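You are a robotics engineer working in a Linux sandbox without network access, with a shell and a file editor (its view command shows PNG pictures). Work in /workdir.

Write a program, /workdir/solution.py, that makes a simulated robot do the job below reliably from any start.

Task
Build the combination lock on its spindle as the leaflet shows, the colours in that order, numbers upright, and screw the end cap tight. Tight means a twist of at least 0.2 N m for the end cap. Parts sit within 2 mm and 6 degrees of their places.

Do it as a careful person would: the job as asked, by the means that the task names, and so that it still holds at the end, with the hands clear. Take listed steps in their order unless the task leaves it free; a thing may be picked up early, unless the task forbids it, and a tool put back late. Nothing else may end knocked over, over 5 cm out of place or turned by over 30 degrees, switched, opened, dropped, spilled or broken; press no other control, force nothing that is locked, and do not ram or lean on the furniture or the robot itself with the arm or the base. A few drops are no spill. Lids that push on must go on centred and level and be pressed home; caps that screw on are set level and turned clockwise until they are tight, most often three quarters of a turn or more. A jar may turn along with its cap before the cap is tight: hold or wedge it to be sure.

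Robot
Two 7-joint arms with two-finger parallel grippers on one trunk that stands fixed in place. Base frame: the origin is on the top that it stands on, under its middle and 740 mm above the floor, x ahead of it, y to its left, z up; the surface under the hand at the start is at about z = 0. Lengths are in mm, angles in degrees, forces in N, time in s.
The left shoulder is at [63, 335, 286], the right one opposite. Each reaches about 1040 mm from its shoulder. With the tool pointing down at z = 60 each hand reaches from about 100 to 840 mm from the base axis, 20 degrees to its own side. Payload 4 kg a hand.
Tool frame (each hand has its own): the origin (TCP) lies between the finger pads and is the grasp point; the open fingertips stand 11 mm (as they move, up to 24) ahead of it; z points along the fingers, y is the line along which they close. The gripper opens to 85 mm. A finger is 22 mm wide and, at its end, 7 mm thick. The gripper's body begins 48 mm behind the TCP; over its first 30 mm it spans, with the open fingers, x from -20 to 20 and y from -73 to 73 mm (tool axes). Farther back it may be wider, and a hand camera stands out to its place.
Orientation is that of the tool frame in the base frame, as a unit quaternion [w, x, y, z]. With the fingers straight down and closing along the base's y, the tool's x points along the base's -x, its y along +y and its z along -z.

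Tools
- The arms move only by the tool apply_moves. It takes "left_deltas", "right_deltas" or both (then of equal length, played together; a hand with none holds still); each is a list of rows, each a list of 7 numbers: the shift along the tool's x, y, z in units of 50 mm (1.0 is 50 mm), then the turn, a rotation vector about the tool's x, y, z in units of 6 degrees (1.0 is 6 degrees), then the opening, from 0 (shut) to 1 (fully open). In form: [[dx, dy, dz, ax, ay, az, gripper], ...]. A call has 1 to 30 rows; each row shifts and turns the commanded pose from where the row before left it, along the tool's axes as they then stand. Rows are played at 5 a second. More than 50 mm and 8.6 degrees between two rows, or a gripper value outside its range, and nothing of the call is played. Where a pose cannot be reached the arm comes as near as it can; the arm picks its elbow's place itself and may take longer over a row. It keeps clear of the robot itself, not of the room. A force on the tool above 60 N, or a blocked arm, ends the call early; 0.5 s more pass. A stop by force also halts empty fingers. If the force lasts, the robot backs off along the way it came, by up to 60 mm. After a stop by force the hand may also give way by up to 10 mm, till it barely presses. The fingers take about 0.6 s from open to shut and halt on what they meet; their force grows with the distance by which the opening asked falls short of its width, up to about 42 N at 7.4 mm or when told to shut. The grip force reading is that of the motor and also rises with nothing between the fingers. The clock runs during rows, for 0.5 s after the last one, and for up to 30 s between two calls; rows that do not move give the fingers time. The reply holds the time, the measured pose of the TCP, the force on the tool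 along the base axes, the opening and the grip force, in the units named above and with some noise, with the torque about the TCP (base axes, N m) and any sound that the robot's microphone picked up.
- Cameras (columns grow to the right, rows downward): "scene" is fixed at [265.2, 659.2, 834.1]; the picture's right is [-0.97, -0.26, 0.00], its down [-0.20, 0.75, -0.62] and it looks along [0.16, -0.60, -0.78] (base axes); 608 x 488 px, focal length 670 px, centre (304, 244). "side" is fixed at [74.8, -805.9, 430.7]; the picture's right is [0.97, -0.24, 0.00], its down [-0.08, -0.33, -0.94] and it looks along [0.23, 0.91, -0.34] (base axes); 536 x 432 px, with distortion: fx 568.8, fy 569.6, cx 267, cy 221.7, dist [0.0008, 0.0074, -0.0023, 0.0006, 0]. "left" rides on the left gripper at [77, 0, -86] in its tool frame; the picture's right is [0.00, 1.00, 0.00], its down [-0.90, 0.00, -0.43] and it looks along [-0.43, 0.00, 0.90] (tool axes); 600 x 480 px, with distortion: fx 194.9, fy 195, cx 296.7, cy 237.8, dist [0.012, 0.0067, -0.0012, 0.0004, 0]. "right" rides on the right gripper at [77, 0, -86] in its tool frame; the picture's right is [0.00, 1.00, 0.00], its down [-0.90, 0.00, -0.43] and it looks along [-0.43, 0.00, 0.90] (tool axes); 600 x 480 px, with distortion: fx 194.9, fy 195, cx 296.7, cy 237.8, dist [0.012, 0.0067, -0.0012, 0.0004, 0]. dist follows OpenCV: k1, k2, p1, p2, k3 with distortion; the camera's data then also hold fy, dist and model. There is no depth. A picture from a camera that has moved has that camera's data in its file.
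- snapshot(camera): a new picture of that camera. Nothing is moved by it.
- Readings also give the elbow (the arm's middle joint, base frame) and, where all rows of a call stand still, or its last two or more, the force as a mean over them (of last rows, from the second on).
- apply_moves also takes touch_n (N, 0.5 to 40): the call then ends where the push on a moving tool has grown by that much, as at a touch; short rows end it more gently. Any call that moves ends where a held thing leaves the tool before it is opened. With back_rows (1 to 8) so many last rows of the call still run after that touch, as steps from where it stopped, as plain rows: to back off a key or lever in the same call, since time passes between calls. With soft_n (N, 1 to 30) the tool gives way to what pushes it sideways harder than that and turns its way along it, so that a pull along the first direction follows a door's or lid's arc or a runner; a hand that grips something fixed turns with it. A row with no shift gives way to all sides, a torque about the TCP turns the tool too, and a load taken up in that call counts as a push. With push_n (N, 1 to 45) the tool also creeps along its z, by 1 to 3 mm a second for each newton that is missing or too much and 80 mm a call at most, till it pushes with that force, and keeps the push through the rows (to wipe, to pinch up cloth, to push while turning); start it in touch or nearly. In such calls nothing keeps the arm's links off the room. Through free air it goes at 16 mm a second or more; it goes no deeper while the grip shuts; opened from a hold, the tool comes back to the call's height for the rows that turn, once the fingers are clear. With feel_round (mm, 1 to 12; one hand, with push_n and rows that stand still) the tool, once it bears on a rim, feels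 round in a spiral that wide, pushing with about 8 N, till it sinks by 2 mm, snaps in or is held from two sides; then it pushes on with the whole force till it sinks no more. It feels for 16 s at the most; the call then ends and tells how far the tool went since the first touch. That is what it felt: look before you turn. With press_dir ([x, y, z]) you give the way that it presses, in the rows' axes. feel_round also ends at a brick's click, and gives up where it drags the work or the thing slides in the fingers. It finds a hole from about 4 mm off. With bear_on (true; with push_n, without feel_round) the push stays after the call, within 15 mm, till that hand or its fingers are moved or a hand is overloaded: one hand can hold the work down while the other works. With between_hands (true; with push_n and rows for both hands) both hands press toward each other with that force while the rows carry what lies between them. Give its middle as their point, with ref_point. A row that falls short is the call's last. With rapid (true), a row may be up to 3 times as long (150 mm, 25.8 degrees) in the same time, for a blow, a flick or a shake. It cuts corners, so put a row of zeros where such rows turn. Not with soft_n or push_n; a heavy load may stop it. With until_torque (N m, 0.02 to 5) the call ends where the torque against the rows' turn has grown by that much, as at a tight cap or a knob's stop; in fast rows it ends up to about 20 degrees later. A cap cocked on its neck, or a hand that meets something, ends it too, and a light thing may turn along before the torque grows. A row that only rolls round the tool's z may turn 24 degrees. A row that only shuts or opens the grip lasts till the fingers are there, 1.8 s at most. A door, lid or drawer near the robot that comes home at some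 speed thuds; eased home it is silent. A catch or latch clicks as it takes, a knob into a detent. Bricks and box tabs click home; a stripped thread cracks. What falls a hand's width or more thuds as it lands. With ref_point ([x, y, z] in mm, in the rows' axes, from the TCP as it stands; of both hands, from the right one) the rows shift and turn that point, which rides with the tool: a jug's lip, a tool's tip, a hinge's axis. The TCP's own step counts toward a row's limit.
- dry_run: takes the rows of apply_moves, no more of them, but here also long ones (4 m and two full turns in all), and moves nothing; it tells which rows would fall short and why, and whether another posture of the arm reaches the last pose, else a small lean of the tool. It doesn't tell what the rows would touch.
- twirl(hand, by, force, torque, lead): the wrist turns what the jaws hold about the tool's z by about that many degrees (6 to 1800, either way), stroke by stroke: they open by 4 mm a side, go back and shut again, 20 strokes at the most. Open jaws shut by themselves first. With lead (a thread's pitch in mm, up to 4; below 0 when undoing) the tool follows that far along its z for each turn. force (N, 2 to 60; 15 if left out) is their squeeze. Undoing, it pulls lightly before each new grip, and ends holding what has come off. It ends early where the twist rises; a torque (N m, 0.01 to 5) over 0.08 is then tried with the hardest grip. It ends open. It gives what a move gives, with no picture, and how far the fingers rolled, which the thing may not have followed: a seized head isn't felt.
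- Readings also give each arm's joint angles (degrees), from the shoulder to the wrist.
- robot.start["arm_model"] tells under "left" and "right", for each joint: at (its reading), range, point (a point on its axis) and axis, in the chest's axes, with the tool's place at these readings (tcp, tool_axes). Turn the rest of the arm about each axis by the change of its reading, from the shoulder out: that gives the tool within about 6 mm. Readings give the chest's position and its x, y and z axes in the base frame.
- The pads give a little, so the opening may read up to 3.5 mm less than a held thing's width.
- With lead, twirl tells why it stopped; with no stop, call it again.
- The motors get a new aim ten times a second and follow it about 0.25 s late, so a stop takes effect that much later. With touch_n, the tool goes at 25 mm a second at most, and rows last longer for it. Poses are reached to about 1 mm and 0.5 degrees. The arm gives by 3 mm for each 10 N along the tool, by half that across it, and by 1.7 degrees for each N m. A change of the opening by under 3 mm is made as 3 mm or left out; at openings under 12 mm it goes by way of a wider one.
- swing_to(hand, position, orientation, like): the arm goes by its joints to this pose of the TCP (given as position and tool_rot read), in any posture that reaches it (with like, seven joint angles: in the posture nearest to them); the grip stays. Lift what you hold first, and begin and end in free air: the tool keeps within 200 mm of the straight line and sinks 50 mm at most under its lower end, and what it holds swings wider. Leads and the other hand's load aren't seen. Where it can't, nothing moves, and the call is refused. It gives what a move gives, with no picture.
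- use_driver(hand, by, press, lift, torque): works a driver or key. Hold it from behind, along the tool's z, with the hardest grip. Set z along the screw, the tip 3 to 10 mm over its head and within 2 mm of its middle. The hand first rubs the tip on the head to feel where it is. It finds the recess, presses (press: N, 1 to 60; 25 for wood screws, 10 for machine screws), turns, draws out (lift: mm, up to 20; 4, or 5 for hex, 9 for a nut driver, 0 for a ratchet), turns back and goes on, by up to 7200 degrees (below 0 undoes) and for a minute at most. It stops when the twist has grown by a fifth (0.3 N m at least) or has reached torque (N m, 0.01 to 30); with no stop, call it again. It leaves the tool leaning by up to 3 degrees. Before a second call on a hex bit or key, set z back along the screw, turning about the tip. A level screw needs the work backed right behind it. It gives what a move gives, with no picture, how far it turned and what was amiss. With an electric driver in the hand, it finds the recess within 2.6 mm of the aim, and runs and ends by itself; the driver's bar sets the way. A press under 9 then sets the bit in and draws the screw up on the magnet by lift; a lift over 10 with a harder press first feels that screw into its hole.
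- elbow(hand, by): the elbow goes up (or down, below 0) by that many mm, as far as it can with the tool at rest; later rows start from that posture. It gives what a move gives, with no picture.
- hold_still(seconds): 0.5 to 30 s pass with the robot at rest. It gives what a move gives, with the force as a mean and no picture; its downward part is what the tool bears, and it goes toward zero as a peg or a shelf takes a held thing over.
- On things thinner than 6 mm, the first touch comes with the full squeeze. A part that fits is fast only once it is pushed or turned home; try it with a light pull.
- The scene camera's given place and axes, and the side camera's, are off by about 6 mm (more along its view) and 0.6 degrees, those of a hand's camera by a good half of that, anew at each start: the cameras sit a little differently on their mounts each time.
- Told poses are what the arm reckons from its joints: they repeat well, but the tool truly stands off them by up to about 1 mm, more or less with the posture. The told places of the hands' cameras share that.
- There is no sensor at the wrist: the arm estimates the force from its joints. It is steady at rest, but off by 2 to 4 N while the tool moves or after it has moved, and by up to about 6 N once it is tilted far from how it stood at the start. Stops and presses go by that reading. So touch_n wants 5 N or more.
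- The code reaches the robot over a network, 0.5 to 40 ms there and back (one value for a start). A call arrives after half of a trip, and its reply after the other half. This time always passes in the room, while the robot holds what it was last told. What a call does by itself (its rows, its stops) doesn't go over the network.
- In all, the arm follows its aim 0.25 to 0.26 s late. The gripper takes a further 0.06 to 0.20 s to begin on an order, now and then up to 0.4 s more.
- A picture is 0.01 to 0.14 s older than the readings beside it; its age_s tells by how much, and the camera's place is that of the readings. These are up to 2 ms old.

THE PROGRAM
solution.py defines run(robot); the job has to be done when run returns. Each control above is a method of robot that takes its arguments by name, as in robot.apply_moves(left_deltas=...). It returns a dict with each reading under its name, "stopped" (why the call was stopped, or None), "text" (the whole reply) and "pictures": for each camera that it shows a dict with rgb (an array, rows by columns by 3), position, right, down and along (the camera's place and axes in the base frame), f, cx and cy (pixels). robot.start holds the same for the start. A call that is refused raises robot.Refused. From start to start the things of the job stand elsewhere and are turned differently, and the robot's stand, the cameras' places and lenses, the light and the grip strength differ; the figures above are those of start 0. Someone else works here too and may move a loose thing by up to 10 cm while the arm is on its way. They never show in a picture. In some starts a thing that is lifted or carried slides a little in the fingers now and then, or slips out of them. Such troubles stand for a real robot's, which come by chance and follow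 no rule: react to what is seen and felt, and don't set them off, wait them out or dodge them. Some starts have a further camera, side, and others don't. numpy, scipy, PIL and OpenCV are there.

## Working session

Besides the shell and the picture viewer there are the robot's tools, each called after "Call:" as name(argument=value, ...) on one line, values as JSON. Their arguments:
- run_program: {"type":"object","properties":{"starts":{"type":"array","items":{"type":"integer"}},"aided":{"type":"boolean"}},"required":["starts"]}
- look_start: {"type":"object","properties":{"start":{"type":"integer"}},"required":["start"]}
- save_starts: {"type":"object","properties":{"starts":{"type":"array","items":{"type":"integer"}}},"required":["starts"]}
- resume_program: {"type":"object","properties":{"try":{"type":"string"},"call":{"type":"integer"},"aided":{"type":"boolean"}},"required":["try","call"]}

Start 0 reads:
time_s: 0.0
left_position: [499.4, 379.3, 339.3]
left_tool_rot: [0.0, 0.0, 1.0, 0.0]
left_ft_force: [0.0, 0.0, 0.0]
left_ft_torque: [0.0, 0.0, 0.0]
left_opening: 85.1
left_finger_force: 0.1
left_joint angles: [27.8, 22.3, 52.1, 80.2, -17.5, 85.9, -156.5]
left_elbow: [209.0, 260.0, 673.2]
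right_position: [372.1, -54.1, 322.6]
right_tool_rot: [0.0, 0.0, 1.0, 0.0]
right_ft_force: [0.0, 0.0, 0.0]
right_ft_torque: [0.0, 0.0, 0.0]
right_opening: 85.1
right_finger_force: 0.1
right_joint angles: [34.4, 15.3, -9.2, 85.9, 2.4, 79.0, 136.3]
right_elbow: [153.9, -272.0, 692.0]
chest position: [-0.1, -0.1, 285.9]
chest axes: [[1.0, 0.0, 0.0], [0.0, 1.0, 0.0], [0.0, 0.0, 1.0]]
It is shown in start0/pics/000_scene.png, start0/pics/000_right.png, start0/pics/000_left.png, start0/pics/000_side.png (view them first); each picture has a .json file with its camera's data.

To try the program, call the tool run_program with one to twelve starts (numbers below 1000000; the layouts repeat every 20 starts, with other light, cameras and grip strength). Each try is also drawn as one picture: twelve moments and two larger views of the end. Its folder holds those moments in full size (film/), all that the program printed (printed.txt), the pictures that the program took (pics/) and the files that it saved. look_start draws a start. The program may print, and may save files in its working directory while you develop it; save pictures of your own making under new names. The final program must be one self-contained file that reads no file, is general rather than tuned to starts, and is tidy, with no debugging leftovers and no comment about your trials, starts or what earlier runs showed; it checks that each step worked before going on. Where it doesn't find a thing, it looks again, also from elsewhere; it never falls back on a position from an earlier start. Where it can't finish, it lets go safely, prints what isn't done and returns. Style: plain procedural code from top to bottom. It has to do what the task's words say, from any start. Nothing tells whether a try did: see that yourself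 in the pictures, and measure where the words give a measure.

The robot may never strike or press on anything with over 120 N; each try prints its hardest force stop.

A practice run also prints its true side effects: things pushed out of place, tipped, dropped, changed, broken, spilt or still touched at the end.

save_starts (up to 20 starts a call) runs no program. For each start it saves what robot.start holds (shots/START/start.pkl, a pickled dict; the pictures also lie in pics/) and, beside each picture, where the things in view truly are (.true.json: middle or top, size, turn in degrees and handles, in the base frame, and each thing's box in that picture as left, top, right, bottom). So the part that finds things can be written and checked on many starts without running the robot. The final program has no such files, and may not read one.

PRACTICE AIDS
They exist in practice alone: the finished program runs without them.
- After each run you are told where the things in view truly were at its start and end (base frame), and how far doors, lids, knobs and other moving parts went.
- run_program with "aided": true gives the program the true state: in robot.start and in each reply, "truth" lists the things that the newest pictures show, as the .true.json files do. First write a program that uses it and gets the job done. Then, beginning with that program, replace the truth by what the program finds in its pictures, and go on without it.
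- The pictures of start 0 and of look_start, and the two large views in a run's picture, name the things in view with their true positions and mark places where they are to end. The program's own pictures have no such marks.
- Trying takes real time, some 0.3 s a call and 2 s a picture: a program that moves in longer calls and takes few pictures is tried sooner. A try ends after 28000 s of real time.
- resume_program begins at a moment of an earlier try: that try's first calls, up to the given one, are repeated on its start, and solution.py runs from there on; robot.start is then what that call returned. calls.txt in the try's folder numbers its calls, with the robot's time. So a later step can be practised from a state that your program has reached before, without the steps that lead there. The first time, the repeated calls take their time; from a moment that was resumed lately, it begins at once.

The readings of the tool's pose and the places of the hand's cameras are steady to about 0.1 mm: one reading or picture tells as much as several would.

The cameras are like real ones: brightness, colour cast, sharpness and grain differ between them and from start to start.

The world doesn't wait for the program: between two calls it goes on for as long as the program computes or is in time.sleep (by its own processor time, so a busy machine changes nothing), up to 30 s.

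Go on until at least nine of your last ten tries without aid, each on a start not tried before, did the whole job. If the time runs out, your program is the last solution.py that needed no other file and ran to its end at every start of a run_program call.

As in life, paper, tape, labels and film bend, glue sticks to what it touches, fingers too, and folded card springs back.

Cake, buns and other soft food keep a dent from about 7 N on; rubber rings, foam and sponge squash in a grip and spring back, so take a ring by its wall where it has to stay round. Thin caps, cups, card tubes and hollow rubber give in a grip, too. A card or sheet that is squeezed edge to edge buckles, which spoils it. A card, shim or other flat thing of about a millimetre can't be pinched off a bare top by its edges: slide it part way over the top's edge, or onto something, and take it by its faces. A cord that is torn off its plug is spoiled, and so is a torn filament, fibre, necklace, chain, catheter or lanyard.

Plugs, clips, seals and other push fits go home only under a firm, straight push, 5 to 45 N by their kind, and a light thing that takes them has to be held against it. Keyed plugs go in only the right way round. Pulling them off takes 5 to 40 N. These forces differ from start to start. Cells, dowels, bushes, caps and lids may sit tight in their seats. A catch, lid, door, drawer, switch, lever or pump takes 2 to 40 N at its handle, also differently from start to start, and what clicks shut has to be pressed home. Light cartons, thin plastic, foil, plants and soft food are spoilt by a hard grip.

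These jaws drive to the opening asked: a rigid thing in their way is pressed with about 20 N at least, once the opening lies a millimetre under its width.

```bash
cd /workdir; ls -laR . | head -50; cat start0/pics/*.json; nproc; free -g; python3 -c "import cv2, scipy, numpy; print(cv2.__version__, scipy.__version__, numpy.__version__)"
```

```text
.:
total 16
drwxr-xr-x  4 agent agent 4096 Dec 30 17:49 .
drwxr-xr-x 22 root  root  4096 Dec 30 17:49 ..
drwxr-xr-x  2 agent agent 4096 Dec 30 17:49 pics
drwxr-xr-x  3 agent agent 4096 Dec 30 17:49 start0

./pics:
total 8
drwxr-xr-x 2 agent agent 4096 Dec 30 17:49 .
drwxr-xr-x 4 agent agent 4096 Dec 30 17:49 ..

./start0:
total 12
drwxr-xr-x 3 agent agent 4096 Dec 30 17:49 .
drwxr-xr-x 4 agent agent 4096 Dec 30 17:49 ..
drwxr-xr-x 2 agent agent 4096 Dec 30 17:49 pics

./start0/pics:
total 1520
drwxr-xr-x 2 agent agent   4096 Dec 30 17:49 .
drwxr-xr-x 3 agent agent   4096 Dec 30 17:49 ..
-rw-r--r-- 1 agent agent    269 Jan  1  1970 000_left.json
-rw-r--r-- 1 agent agent 389139 Jan  1  1970 000_left.png
-rw-r--r-- 1 agent agent    271 Jan  1  1970 000_right.json
-rw-r--r-- 1 agent agent 331271 Jan  1  1970 000_right.png
-rw-r--r-- 1 agent agent    193 Jan  1  1970 000_scene.json
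-rw-r--r-- 1 agent agent 421105 Jan  1  1970 000_scene.png
-rw-r--r-- 1 agent agent    271 Jan  1  1970 000_side.json
-rw-r--r-- 1 agent agent 384949 Jan  1  1970 000_side.png
{"position": [422.1, 379.0, 425.8], "right": [-0.0024, 1.0, -0.0016], "down": [0.902, 0.0029, 0.4316], "along": [0.4316, -0.0005, -0.902], "f": 194.9, "cx": 296.7, "cy": 237.8, "fy": 195.0, "dist": [0.012, 0.0067, -0.0012, 0.0004, 0], "model": "radial", "age_s": 0.096}{"position": [296.0, -55.4, 409.1], "right": [-0.0012, 1.0, -0.0007], "down": [0.9022, 0.0014, 0.4313], "along": [0.4313, -0.0001, -0.9022], "f": 194.9, "cx": 296.7, "cy": 237.8, "fy": 195.0, "dist": [0.012, 0.0067, -0.0012, 0.0004, 0], "model": "radial", "age_s": 0.087}{"position": [265.2, 659.2, 834.1], "right": [-0.966, -0.2586, 0.0], "down": [-0.202, 0.7547, -0.6242], "along": [0.1614, -0.603, -0.7813], "f": 670.4, "cx": 304.0, "cy": 244.0, "age_s": 0.101}{"position": [74.8, -805.9, 430.7], "right": [0.9709, -0.2395, 0.0], "down": [-0.082, -0.3326, -0.9395], "along": [0.225, 0.9122, -0.3425], "f": 568.8, "cx": 267.0, "cy": 221.7, "fy": 569.6, "dist": [0.0008, 0.0074, -0.0023, 0.0006, 0], "model": "radial", "age_s": 0.107}2
               total        used        free      shared  buff/cache   available
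Mem:               3           0           3           0           0           3
Swap:              0           0           0
4.12.0 1.16.1 2.3.5
```

View /workdir/start0/pics/000_scene.png

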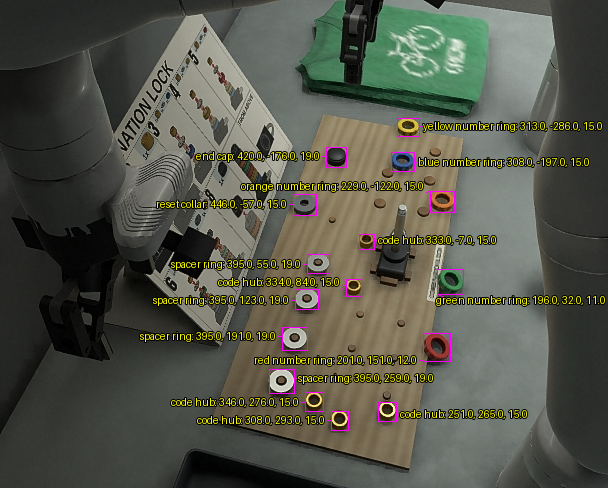

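View /workdir/start0/pics/000_right.png

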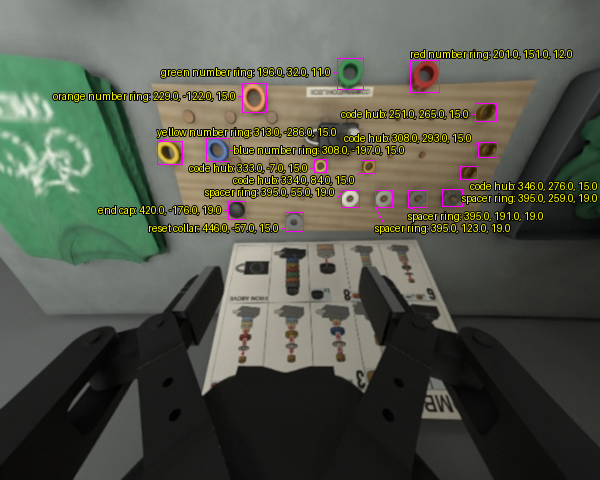

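View /workdir/start0/pics/000_left.png

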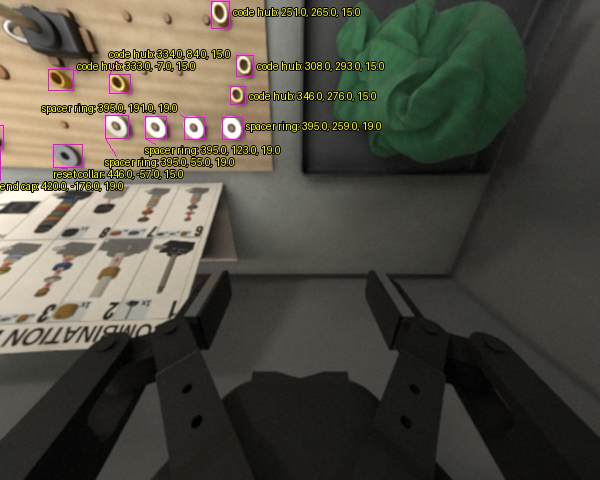

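View /workdir/start0/pics/000_side.png

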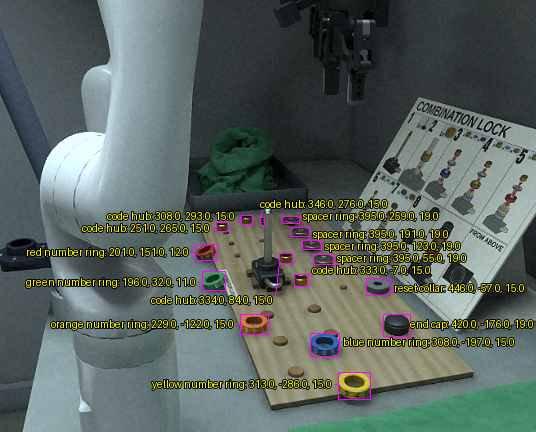

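Call:
save_starts(starts=[0,1,2,3,4,5,6,7,8,9,10,11,12,13,14,15,16,17,18,19])

```text
shots/0: start.pkl, pics/000_scene.true.json, pics/000_right.true.json, pics/000_left.true.json, pics/000_side.true.json
shots/1: start.pkl, pics/000_scene.true.json, pics/000_right.true.json, pics/000_left.true.json, pics/000_side.true.json
shots/2: start.pkl, pics/000_scene.true.json, pics/000_right.true.json, pics/000_left.true.json, pics/000_side.true.json
shots/3: start.pkl, pics/000_scene.true.json, pics/000_right.true.json, pics/000_left.true.json, pics/000_side.true.json
shots/4: start.pkl, pics/000_scene.true.json, pics/000_right.true.json, pics/000_left.true.json, pics/000_side.true.json
shots/5: start.pkl, pics/000_scene.true.json, pics/000_right.true.json, pics/000_left.true.json, pics/000_side.true.json
shots/6: start.pkl, pics/000_scene.true.json, pics/000_right.true.json, pics/000_left.true.json, pics/000_side.true.json
shots/7: start.pkl, pics/000_scene.true.json, pics/000_right.true.json, pics/000_left.true.json, pics/000_side.true.json
shots/8: start.pkl, pics/000_scene.true.json, pics/000_right.true.json, pics/000_left.true.json, pics/000_side.true.json
shots/9: start.pkl, pics/000_scene.true.json, pics/000_right.true.json, pics/000_left.true.json, pics/000_side.true.json
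shots/10: start.pkl, pics/000_scene.true.json, pics/000_right.true.json, pics/000_left.true.json, pics/000_side.true.json
shots/11: start.pkl, pics/000_scene.true.json, pics/000_right.true.json, pics/000_left.true.json, pics/000_side.true.json
shots/12: start.pkl, pics/000_scene.true.json, pics/000_right.true.json, pics/000_left.true.json, pics/000_side.true.json
shots/13: start.pkl, pics/000_scene.true.json, pics/000_right.true.json, pics/000_left.true.json, pics/000_side.true.json
shots/14: start.pkl, pics/000_scene.true.json, pics/000_right.true.json, pics/000_left.true.json, pics/000_side.true.json
shots/15: start.pkl, pics/000_scene.true.json, pics/000_right.true.json, pics/000_left.true.json, pics/000_side.true.json
shots/16: start.pkl, pics/000_scene.true.json, pics/000_right.true.json, pics/000_left.true.json, pics/000_side.true.json
shots/17: start.pkl, pics/000_scene.true.json, pics/000_right.true.json, pics/000_left.true.json, pics/000_side.true.json
shots/18: start.pkl, pics/000_scene.true.json, pics/000_right.true.json, pics/000_left.true.json, pics/000_side.true.json
shots/19: start.pkl, pics/000_scene.true.json, pics/000_right.true.json, pics/000_left.true.json, pics/000_side.true.json
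```

```bash
cd /workdir; ls shots/0 shots/0/pics; cat shots/0/pics/000_scene.true.json; python3 -c "
import pickle
d=pickle.load(open('shots/0/start.pkl','rb'))
for k,v in d.items():
    if k=='pictures':
        for c,p in v.items(): print(c,{a:(b if a!='rgb' else b.shape) for a,b in p.items()})
    else: print(k,repr(v))
"
```

```text
shots/0:
pics
start.pkl

shots/0/pics:
000_left.json
000_left.png
000_left.true.json
000_right.json
000_right.png
000_right.true.json
000_scene.json
000_scene.png
000_scene.true.json
000_side.json
000_side.png
000_side.true.json
{"time_s": 0.0, "things": [{"name": "code hub", "centre": [251.0, 265.0, 15.0], "size": [22.0, 22.0, 12.0], "yaw": 52.0, "tilt": 0, "foot_top_z": [9.0, 21.0], "box": [378, 402, 396, 421]}, {"name": "blue number ring", "centre": [308.0, -197.0, 15.0], "size": [37.0, 37.0, 12.0], "yaw": -4.0, "tilt": 0, "foot_top_z": [9.0, 21.0], "box": [391, 152, 414, 171]}, {"name": "spacer ring", "centre": [395.0, 259.0, 19.0], "size": [33.0, 33.0, 3.0], "yaw": -90.0, "tilt": 0, "foot_top_z": [17.0, 20.0], "box": [269, 369, 294, 393]}, {"name": "code hub", "centre": [333.0, -7.0, 15.0], "size": [22.0, 22.0, 12.0], "yaw": 95.0, "tilt": 0, "foot_top_z": [9.0, 21.0], "box": [359, 234, 374, 249]}, {"name": "yellow number ring", "centre": [313.0, -286.0, 15.0], "size": [37.0, 37.0, 12.0], "yaw": 6.0, "tilt": 2, "foot_top_z": [8.0, 22.0], "box": [397, 118, 419, 136]}, {"name": "spacer ring", "centre": [395.0, 191.0, 19.0], "size": [33.0, 33.0, 3.0], "yaw": -90.0, "tilt": 0, "foot_top_z": [17.0, 20.0], "box": [282, 327, 307, 350]}, {"name": "code hub", "centre": [334.0, 84.0, 15.0], "size": [22.0, 22.0, 12.0], "yaw": -121.0, "tilt": 0, "foot_top_z": [9.0, 21.0], "box": [346, 279, 361, 296]}, {"name": "red number ring", "centre": [201.0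, 151.0, 12.0], "size": [37.0, 37.0, 12.0], "yaw": -54.0, "tilt": 21, "foot_top_z": [-3.0, 27.0], "box": [423, 333, 450, 361]}, {"name": "spacer ring", "centre": [395.0, 123.0, 19.0], "size": [33.0, 33.0, 3.0], "yaw": -90.0, "tilt": 0, "foot_top_z": [17.0, 20.0], "box": [295, 289, 318, 309]}, {"name": "code hub", "centre": [308.0, 293.0, 15.0], "size": [22.0, 22.0, 12.0], "yaw": 65.0, "tilt": 0, "foot_top_z": [9.0, 21.0], "box": [331, 411, 348, 430]}, {"name": "green number ring", "centre": [196.0, 32.0, 11.0], "size": [37.0, 37.0, 12.0], "yaw": -119.0, "tilt": 18, "foot_top_z": [-3.0, 24.0], "box": [437, 269, 463, 294]}, {"name": "spacer ring", "centre": [395.0, 55.0, 19.0], "size": [33.0, 33.0, 3.0], "yaw": -90.0, "tilt": 0, "foot_top_z": [17.0, 20.0], "box": [307, 254, 329, 273]}, {"name": "code hub", "centre": [346.0, 276.0, 15.0], "size": [22.0, 22.0, 12.0], "yaw": -3.0, "tilt": 0, "foot_top_z": [9.0, 21.0], "box": [305, 392, 323, 411]}, {"name": "orange number ring", "centre": [229.0, -122.0, 15.0], "size": [37.0, 37.0, 12.0], "yaw": 150.0, "tilt": 0, "foot_top_z": [9.0, 21.0], "box": [430, 191, 454, 212]}, {"name": "reset collar", "centre": [446.0, -57.0, 15.0], "size": [37.0, 37.0, 11.0], "yaw": 132.0, "tilt": 0, "foot_top_z": [9.0, 20.0], "box": [293, 194, 316, 215]}, {"name": "end cap", "centre": [420.0, -176.0, 19.0], "size": [33.0, 33.0, 19.0], "yaw": 90.0, "tilt": 0, "foot_top_z": [9.0, 28.0], "box": [326, 147, 346, 167]}]}stopped None
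text 'time_s: 0.0\nleft_position: [499.4, 379.3, 339.3]\nleft_tool_rot: [0.0, 0.0, 1.0, 0.0]\nleft_ft_force: [0.0, 0.0, 0.0]\nleft_ft_torque: [0.0, 0.0, 0.0]\nleft_opening: 85.1\nleft_finger_force: 0.1\nleft_joint angles: [27.8, 22.3, 52.1, 80.2, -17.5, 85.9, -156.5]\nleft_elbow: [209.0, 260.0, 673.2]\nright_position: [372.1, -54.1, 322.6]\nright_tool_rot: [0.0, 0.0, 1.0, 0.0]\nright_ft_force: [0.0, 0.0, 0.0]\nright_ft_torque: [0.0, 0.0, 0.0]\nright_opening: 85.1\nright_finger_force: 0.1\nright_joint angles: [34.4, 15.3, -9.2, 85.9, 2.4, 79.0, 136.3]\nright_elbow: [153.9, -272.0, 692.0]\nchest position: [-0.1, -0.1, 285.9]\nchest axes: [[1.0, 0.0, 0.0], [0.0, 1.0, 0.0], [0.0, 0.0, 1.0]]'
time_s 0.0
left_position [499.4, 379.3, 339.3]
left_tool_rot [0.0, 0.0, 1.0, 0.0]
left_ft_force [0.0, 0.0, 0.0]
left_ft_torque [0.0, 0.0, 0.0]
left_opening 85.1
left_finger_force 0.1
left_joint angles [27.8, 22.3, 52.1, 80.2, -17.5, 85.9, -156.5]
left_elbow [209.0, 260.0, 673.2]
right_position [372.1, -54.1, 322.6]
right_tool_rot [0.0, 0.0, 1.0, 0.0]
right_ft_force [0.0, 0.0, 0.0]
right_ft_torque [0.0, 0.0, 0.0]
right_opening 85.1
right_finger_force 0.1
right_joint angles [34.4, 15.3, -9.2, 85.9, 2.4, 79.0, 136.3]
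right_elbow [153.9, -272.0, 692.0]
chest position [-0.1, -0.1, 285.9]
chest axes [[1.0, 0.0, 0.0], [0.0, 1.0, 0.0], [0.0, 0.0, 1.0]]
scene {'position': array([265.2, 659.2, 834.1]), 'right': array([-0.966 , -0.2586,  0.    ]), 'down': array([-0.202 ,  0.7547, -0.6242]), 'along': array([ 0.1614, -0.603 , -0.7813]), 'f': 670.4, 'cx': 304.0, 'cy': 244.0, 'age_s': 0.101, 'rgb': (488, 608, 3)}
right {'position': array([296. , -55.4, 409.1]), 'right': array([-1.2e-03,  1.0e+00, -7.0e-04]), 'down': array([0.9022, 0.0014, 0.4313]), 'along': array([ 4.313e-01, -1.000e-04, -9.022e-01]), 'f': 194.9, 'cx': 296.7, 'cy': 237.8, 'fy': 195.0, 'dist': array([ 0.012 ,  0.0067, -0.0012,  0.0004,  0.    ]), 'model': 'radial', 'age_s': 0.087, 'rgb': (480, 600, 3)}
left {'position': array([422.1, 379. , 425.8]), 'right': array([-0.0024,  1.    , -0.0016]), 'down': array([0.902 , 0.0029, 0.4316]), 'along': array([ 4.316e-01, -5.000e-04, -9.020e-01]), 'f': 194.9, 'cx': 296.7, 'cy': 237.8, 'fy': 195.0, 'dist': array([ 0.012 ,  0.0067, -0.0012,  0.0004,  0.    ]), 'model': 'radial', 'age_s': 0.096, 'rgb': (480, 600, 3)}
side {'position': array([  74.8, -805.9,  430.7]), 'right': array([ 0.9709, -0.2395,  0.    ]), 'down': array([-0.082 , -0.3326, -0.9395]), 'along': array([ 0.225 ,  0.9122, -0.3425]), 'f': 568.8, 'cx': 267.0, 'cy': 221.7, 'fy': 569.6, 'dist': array([ 0.0008,  0.0074, -0.0023,  0.0006,  0.    ]), 'model': 'radial', 'age_s': 0.107, 'rgb': (432, 536, 3)}
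arm_model {'left': {'at': [27.76, 22.31, 52.13, 80.17, -17.53, 85.87, -156.55], 'range': [[-175.0, 175.0], [-126.0, 126.0], [-175.0, 175.0], [2.0, 145.0], [-175.0, 175.0], [-117.0, 117.0], [-175.0, 175.0]], 'point': [[60.0, 330.0, -128.3], [62.5, 334.8, 0.0], [136.2, 303.2, 194.7], [209.1, 260.4, 387.4], [402.1, 337.6, 370.5], [499.1, 379.5, 362.9], [499.3, 379.2, 195.5]], 'axis': [[0.0, 0.0, -1.0], [0.4658, 0.8849, 0.0], [0.336, -0.1769, 0.9251], [-0.3603, 0.8834, 0.2997], [0.9148, 0.3974, -0.0717], [-0.3985, 0.9172, -0.0007], [0.0006, -0.0005, -1.0]], 'slides': [False, False, False, False, False, False, False], 'tcp': [499.4, 379.2, 53.4], 'tool_axes': [[-1.0, -0.0005, -0.0006], [-0.0005, 1.0, -0.0005], [0.0006, -0.0005, -1.0]]}, 'right': {'at': [34.39, 15.29, -9.16, 85.93, 2.45, 78.95, 136.27], 'range': [[-175.0, 175.0], [-126.0, 126.0], [-175.0, 175.0], [2.0, 145.0], [-175.0, 175.0], [-117.0, 117.0], [-175.0, 175.0]], 'point': [[60.0, -330.0, -128.3], [63.0, -334.4, 0.0], [112.4, -308.4, 203.0], [153.8, -272.4, 406.2], [297.4, -126.4, 366.6], [372.4, -54.4, 346.3], [372.3, -54.2, 178.9]], 'axis': [[0.0, 0.0, 1.0], [-0.5648, 0.8252, 0.0], [-0.2176, -0.1489, -0.9646], [-0.6844, 0.7279, 0.042], [-0.7096, -0.6782, 0.1912], [-0.6909, 0.7229, 0.0001], [-0.0002, -0.0003, 1.0]], 'slides': [False, False, False, False, False, False, False], 'tcp': [372.3, -54.2, 36.8], 'tool_axes': [[-1.0, 0.0005, -0.0002], [0.0005, 1.0, 0.0003], [0.0002, 0.0003, -1.0]]}}
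```

```bash
cd /workdir; mkdir -p v; cat > mont.py <<'E'
import pickle,numpy as np,cv2,sys
cam=sys.argv[1]; ids=[int(a) for a in sys.argv[3:]]
ims=[]
for i in ids:
    d=pickle.load(open(f'shots/{i}/start.pkl','rb'))
    if cam not in d['pictures']: continue
    im=d['pictures'][cam]['rgb'][...,::-1].copy()
    o=np.zeros((500,640,3),np.uint8); h,w=min(500,im.shape[0]),min(640,im.shape[1]); o[:h,:w]=im[:h,:w]
    cv2.putText(o,str(i),(5,25),0,0.8,(0,255,255),2)
    ims.append(o)
while len(ims)%3: ims.append(np.zeros_like(ims[0]))
cv2.imwrite(sys.argv[2],np.vstack([np.hstack(ims[i:i+3]) for i in range(0,len(ims),3)]))
E
python3 mont.py scene v/a.png 0 1 2 3 4 5 6 7 8; python3 mont.py scene v/b.png 9 10 11 12 13 14 15 16 17 18 19
```

```text
(no output)
```

View /workdir/v/a.png

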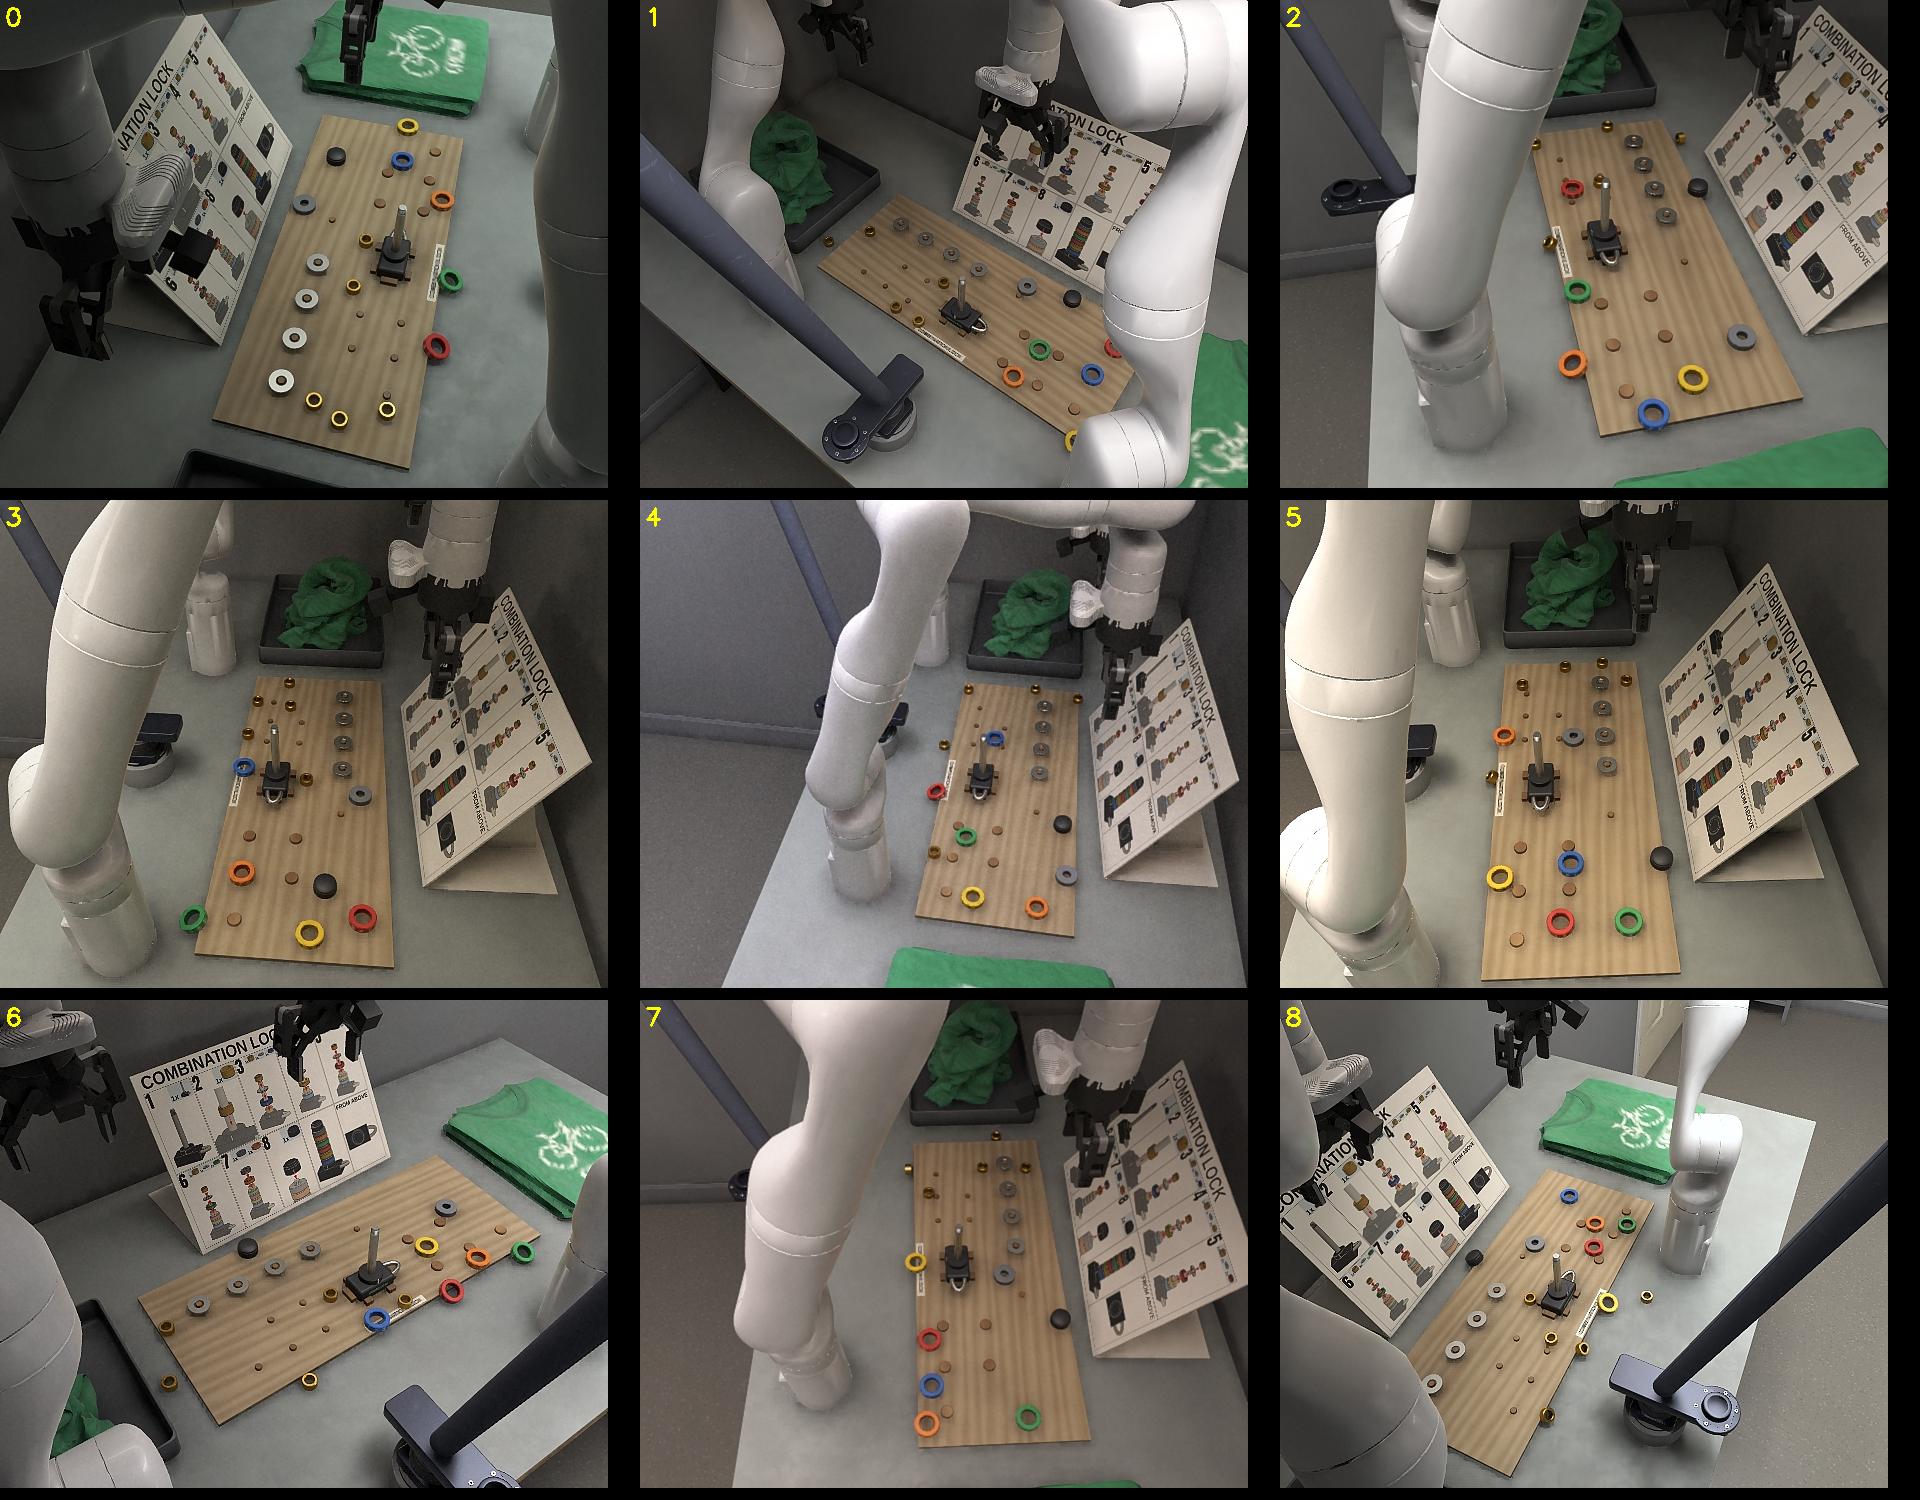

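View /workdir/v/b.png

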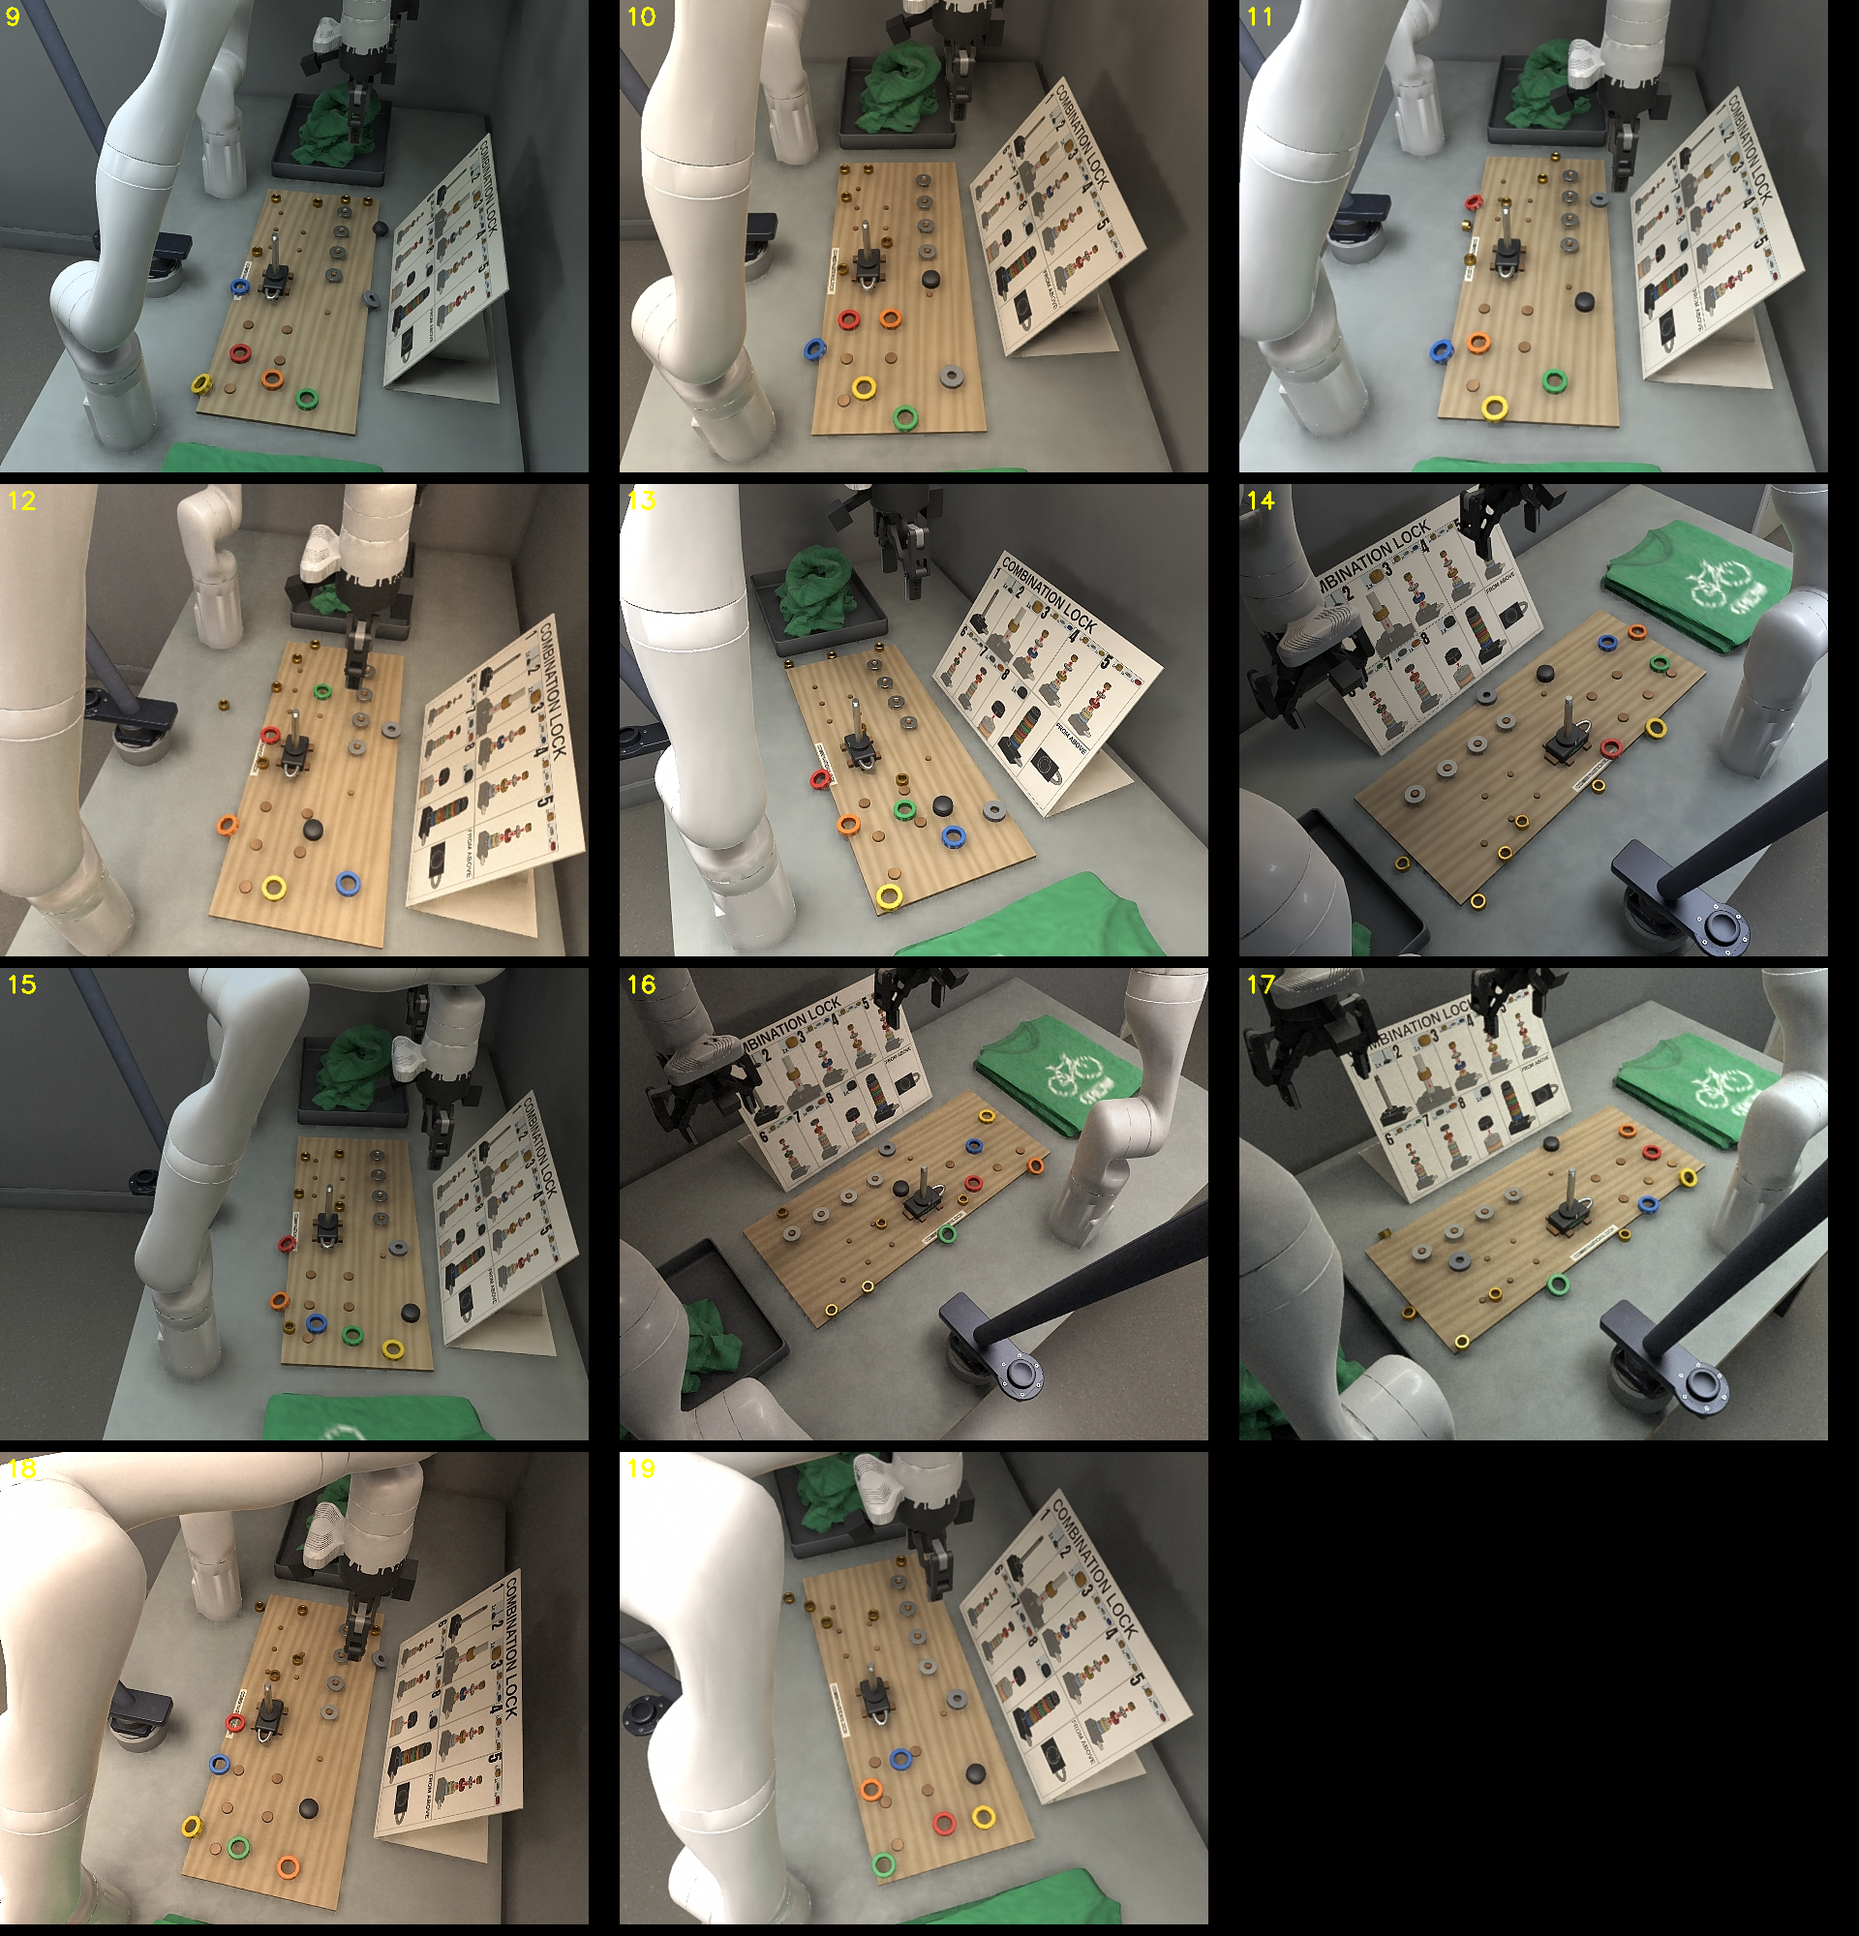

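```bash
cd /workdir; cat > tab.py <<'E'
import json,glob,pickle
for i in range(20):
    seen={}
    for f in glob.glob(f'shots/{i}/pics/*.true.json'):
        for t in json.load(open(f))['things']:
            seen[(t['name'],tuple(t.get('centre',t.get('top',[]))))]=t
    d=pickle.load(open(f'shots/{i}/start.pkl','rb'))
    print(i,len(seen),'L',d['left_position'],'R',d['right_position'],'chest',d['chest position'],list(d['pictures']), d['pictures']['right']['f'],d['pictures']['right']['rgb'].shape)
    print('   ','; '.join(f"{k[0].split()[0][:3]}({k[1][0]:.0f},{k[1][1]:.0f},{k[1][2]:.0f})"+(f"T{t['tilt']}" if t['tilt'] else '') for k,t in sorted(seen.items())))
E
python3 tab.py
```

```text
0 16 L [499.4, 379.3, 339.3] R [372.1, -54.1, 322.6] chest [-0.1, -0.1, 285.9] ['scene', 'right', 'left', 'side'] 194.9 (480, 600, 3)
    blu(308,-197,15); cod(251,265,15); cod(308,293,15); cod(333,-7,15); cod(334,84,15); cod(346,276,15); end(420,-176,19); gre(196,32,11)T18; ora(229,-122,15); red(201,151,12)T21; res(446,-57,15); spa(395,55,19); spa(395,123,19); spa(395,191,19); spa(395,259,19); yel(313,-286,15)T2
1 16 L [478.1, 502.6, 273.0] R [376.3, 16.0, 332.1] chest [-0.1, 0.1, 285.7] ['scene', 'right', 'left', 'side'] 194.9 (480, 600, 3)
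    blu(278,-234,15); cod(177,131,15); cod(179,77,15); cod(221,356,6)T180; cod(278,93,15); cod(290,300,15); end(397,-128,19); gre(263,-135,15); ora(191,-126,15); red(351,-241,15); res(370,-44,15); spa(345,55,19); spa(345,123,19); spa(345,191,19); spa(345,259,19); yel(157,-270,14)T35
2 16 L [384.5, 252.1, 344.8] R [444.7, -119.2, 315.1] chest [-0.0, -0.1, 285.9] ['scene', 'right', 'left', 'side'] 194.9 (480, 600, 3)
    blu(278,-380,15)T1; cod(204,-63,12)T43; cod(218,189,15); cod(310,61,15); cod(359,217,15); cod(484,160,11)T90; end(467,12,19); gre(226,-169,15); ora(198,-287,11)T18; red(260,52,15); res(426,-292,15); spa(395,-45,19); spa(395,23,19); spa(395,91,19); spa(395,159,19); yel(340,-341,15)
3 16 L [442.7, 314.6, 348.6] R [457.0, -47.8, 267.4] chest [-0.1, -0.0, 285.8] ['scene', 'right', 'left', 'side'] 194.9 (480, 600, 3)
    blu(175,0,15); cod(169,87,15); cod(174,186,15); cod(231,251,15); cod(240,176,15); cod(285,-22,15); end(326,-231,19); gre(149,-293,11)T20; ora(205,-218,15); red(380,-277,15); res(377,-51,15); spa(345,5,19); spa(345,73,19); spa(345,141,19); spa(345,209,19); yel(310,-306,15)
4 16 L [426.3, 171.0, 288.4] R [427.7, -169.5, 332.2] chest [-0.1, 0.1, 285.9] ['scene', 'right', 'left', 'side'] 194.9 (480, 600, 3)
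    blu(248,45,15); cod(145,18,6); cod(172,-264,15); cod(173,195,15); cod(322,218,15); cod(417,198,15); end(394,-167,19); gre(223,-221,15); ora(358,-351,15); red(152,-118,12)T21; res(404,-278,15); spa(345,-44,19); spa(345,24,19); spa(345,92,19); spa(345,160,19); yel(251,-346,15)
5 16 L [425.5, 338.8, 340.0] R [375.5, 17.2, 330.6] chest [-0.1, -0.1, 285.9] ['scene', 'right', 'left', 'side'] 194.9 (480, 600, 3)
    blu(280,-178,15); cod(153,-7,11)T48; cod(197,211,15); cod(279,260,15); cod(352,269,15); cod(395,216,15); end(414,-175,19); gre(356,-271,15); ora(170,79,15)T1; red(265,-269,15); res(290,73,15); spa(345,5,19); spa(345,73,19); spa(345,141,19); spa(345,209,19); yel(178,-198,15)
6 16 L [404.2, 219.2, 359.4] R [436.5, -144.8, 322.5] chest [-0.1, 0.0, 285.8] ['scene', 'right', 'left', 'side'] 194.9 (480, 600, 3)
    blu(223,-95,15); cod(197,44,6); cod(226,-152,15); cod(300,-66,15); cod(304,205,6)T180; cod(385,169,15); end(455,-11,19); gre(198,-379,11)T18; ora(228,-306,15); red(202,-226,12)T22; res(345,-347,15); spa(395,-94,19); spa(395,-26,19); spa(395,42,19); spa(395,110,19); yel(294,-255,15)
7 16 L [410.1, 208.0, 357.2] R [434.9, -148.9, 320.2] chest [-0.0, 0.0, 285.8] ['scene', 'right', 'left', 'side'] 194.9 (480, 600, 3)
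    blu(233,-348,15); cod(199,106,11)T90; cod(239,39,15); cod(350,101,15); cod(387,194,6); cod(437,97,15); end(453,-242,19); gre(379,-405,15); ora(225,-408,15); red(232,-271,15); res(368,-152,15); spa(395,-94,19); spa(395,-26,19); spa(395,42,19); spa(395,110,19); yel(212,-121,15)T1
8 16 L [459.4, 22.3, 361.2] R [353.3, -294.4, 368.4] chest [0.1, 0.0, 285.7] ['scene', 'right', 'left', 'side'] 194.9 (480, 600, 3)
    blu(332,-375,15); cod(90,-205,6); cod(152,-54,11)T40; cod(153,75,11)T41; cod(208,-47,15); cod(281,-105,15); end(427,-145,16)T28; gre(188,-349,15); ora(248,-324,15); red(226,-266,15); res(337,-226,15); spa(345,-95,19); spa(345,-27,19); spa(345,41,19); spa(345,109,19); yel(150,-159,12)T20
9 16 L [403.5, 480.0, 295.4] R [368.6, 74.3, 352.6] chest [-0.1, -0.1, 285.9] ['scene', 'right', 'left', 'side'] 194.9 (480, 600, 3)
    blu(169,-5,15)T1; cod(181,100,15); cod(186,286,15); cod(282,285,15); cod(343,308,15); cod(393,309,15); end(429,218,15)T25; gre(336,-242,15); ora(273,-213,15); red(207,-166,15); res(423,4,13)T31; spa(345,56,19); spa(345,124,19); spa(345,192,19); spa(345,260,19); yel(158,-241,15)T33
10 16 L [507.4, 513.8, 267.9] R [376.1, 3.9, 359.6] chest [-0.1, -0.0, 285.8] ['scene', 'right', 'left', 'side'] 194.9 (480, 600, 3)
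    blu(152,-200,12)T23; cod(173,249,15); cod(182,160,15); cod(187,-34,15); cod(225,249,15); cod(268,32,15); end(349,-61,19); gre(298,-321,15); ora(277,-144,15); red(205,-146,15); res(373,-254,15); spa(345,5,19); spa(345,73,19); spa(345,141,19); spa(345,209,19); yel(236,-273,15)
11 16 L [513.5, 377.1, 286.3] R [451.5, -87.5, 275.8] chest [0.0, 0.0, 285.8] ['scene', 'right', 'left', 'side'] 194.9 (480, 600, 3)
    blu(199,-231,11)T19; cod(197,54,10)T90; cod(217,-40,15); cod(268,118,15); cod(337,198,15); cod(362,275,15)T1; end(423,-127,19); gre(376,-278,15); ora(255,-217,15); red(202,119,12)T23; res(454,139,15); spa(395,6,19); spa(395,74,19); spa(395,142,19); spa(395,210,19); yel(292,-326,15)
12 16 L [432.9, 401.7, 347.3] R [375.6, -24.2, 313.9] chest [-0.1, 0.0, 285.9] ['scene', 'right', 'left', 'side'] 194.9 (480, 600, 3)
    blu(410,-207,15); cod(121,120,6); cod(217,180,15); cod(231,-10,15); cod(243,271,15); cod(274,322,15); end(342,-127,19); gre(312,185,15); ora(201,-141,12)T22; red(230,55,15); res(455,110,15); spa(395,55,19); spa(395,123,19); spa(395,191,19); spa(395,259,19); yel(299,-236,15)
13 16 L [417.5, 193.5, 353.6] R [358.2, -115.5, 361.9] chest [-0.0, 0.1, 285.8] ['scene', 'right', 'left', 'side'] 194.9 (480, 600, 3)
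    blu(363,-316,15); cod(221,246,6); cod(304,-23,15); cod(319,241,6); cod(331,-174,15); cod(428,222,15); end(372,-255,19); gre(311,-237,15); ora(216,-232,15)T1; red(200,-117,12)T20; res(447,-294,15); spa(395,-44,19); spa(395,24,19); spa(395,92,19); spa(395,160,19); yel(234,-375,15)
14 16 L [429.0, 166.1, 272.4] R [431.6, -158.6, 342.1] chest [-0.1, 0.1, 285.9] ['scene', 'right', 'left', 'side'] 194.9 (480, 600, 3)
    blu(391,-366,15); cod(195,-107,6); cod(195,159,6); cod(217,83,15); cod(236,28,15); cod(320,197,6); end(423,-224,19); gre(283,-390,15); ora(367,-430,15); red(225,-175,15); res(465,-112,14)T1; spa(395,-94,19); spa(395,-26,19); spa(395,42,19); spa(395,110,19); yel(198,-263,11)T19
15 16 L [429.7, 162.8, 360.8] R [434.3, -150.9, 343.2] chest [0.1, 0.0, 285.9] ['scene', 'right', 'left', 'side'] 194.9 (480, 600, 3)
    blu(269,-260,15); cod(221,-272,15); cod(222,74,15); cod(231,198,15); cod(308,212,15); cod(309,39,15); end(438,-230,19); gre(333,-284,15); ora(201,-213,12)T21; red(205,-72,13)T26; res(426,-72,15); spa(395,5,19); spa(395,73,19); spa(395,141,19); spa(395,209,19); yel(402,-310,15)
16 16 L [439.6, 135.2, 314.4] R [408.2, -212.1, 358.8] chest [0.1, 0.1, 285.9] ['scene', 'right', 'left', 'side'] 194.9 (480, 600, 3)
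    blu(327,-317,15); cod(211,66,15)T3; cod(217,142,15); cod(239,-199,15); cod(302,-37,15); cod(450,98,15); end(342,-119,19); gre(202,-121,12)T22; ora(205,-380,13)T26; red(255,-245,15); res(445,-165,15); spa(395,-94,19); spa(395,-26,19); spa(395,42,19); spa(395,110,19); yel(372,-401,15)
17 16 L [428.2, 167.4, 368.8] R [437.4, -142.9, 336.9] chest [-0.1, 0.0, 285.9] ['scene', 'right', 'left', 'side'] 194.9 (480, 600, 3)
    blu(212,-264,15)T1; cod(196,-182,6); cod(213,162,15)T2; cod(246,71,15); cod(314,192,6); cod(477,134,11)T47; end(452,-243,19); gre(196,-20,11)T17; ora(378,-393,15); red(301,-379,15); res(337,73,15); spa(395,-94,19); spa(395,-26,19); spa(395,42,19); spa(395,110,19); yel(207,-375,14)T32
18 16 L [444.2, 628.8, 281.7] R [370.3, 66.2, 341.3] chest [0.2, -0.0, 285.7] ['scene', 'right', 'left', 'side'] 194.9 (480, 600, 3)
    blu(169,-42,15); cod(146,340,6); cod(222,166,15); cod(242,344,15); cod(259,214,15); cod(404,324,15); end(344,-89,19); gre(243,-180,15); ora(332,-193,15); red(173,45,15); res(424,254,13)T27; spa(345,106,19); spa(345,174,19); spa(345,242,19); spa(345,310,19); yel(156,-163,13)T28
19 16 L [433.3, 451.8, 319.1] R [376.4, -17.9, 331.7] chest [0.1, -0.1, 285.8] ['scene', 'right', 'left', 'side'] 194.9 (480, 600, 3)
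    blu(298,-154,15); cod(176,240,6)T180; cod(212,202,15)T1; cod(236,155,15); cod(327,147,15); cod(415,261,15); end(412,-214,19); gre(225,-314,15); ora(237,-193,15); red(336,-279,15); res(426,-73,15); spa(395,5,19); spa(395,73,19); spa(395,141,19); spa(395,209,19); yel(400,-286,15)
```

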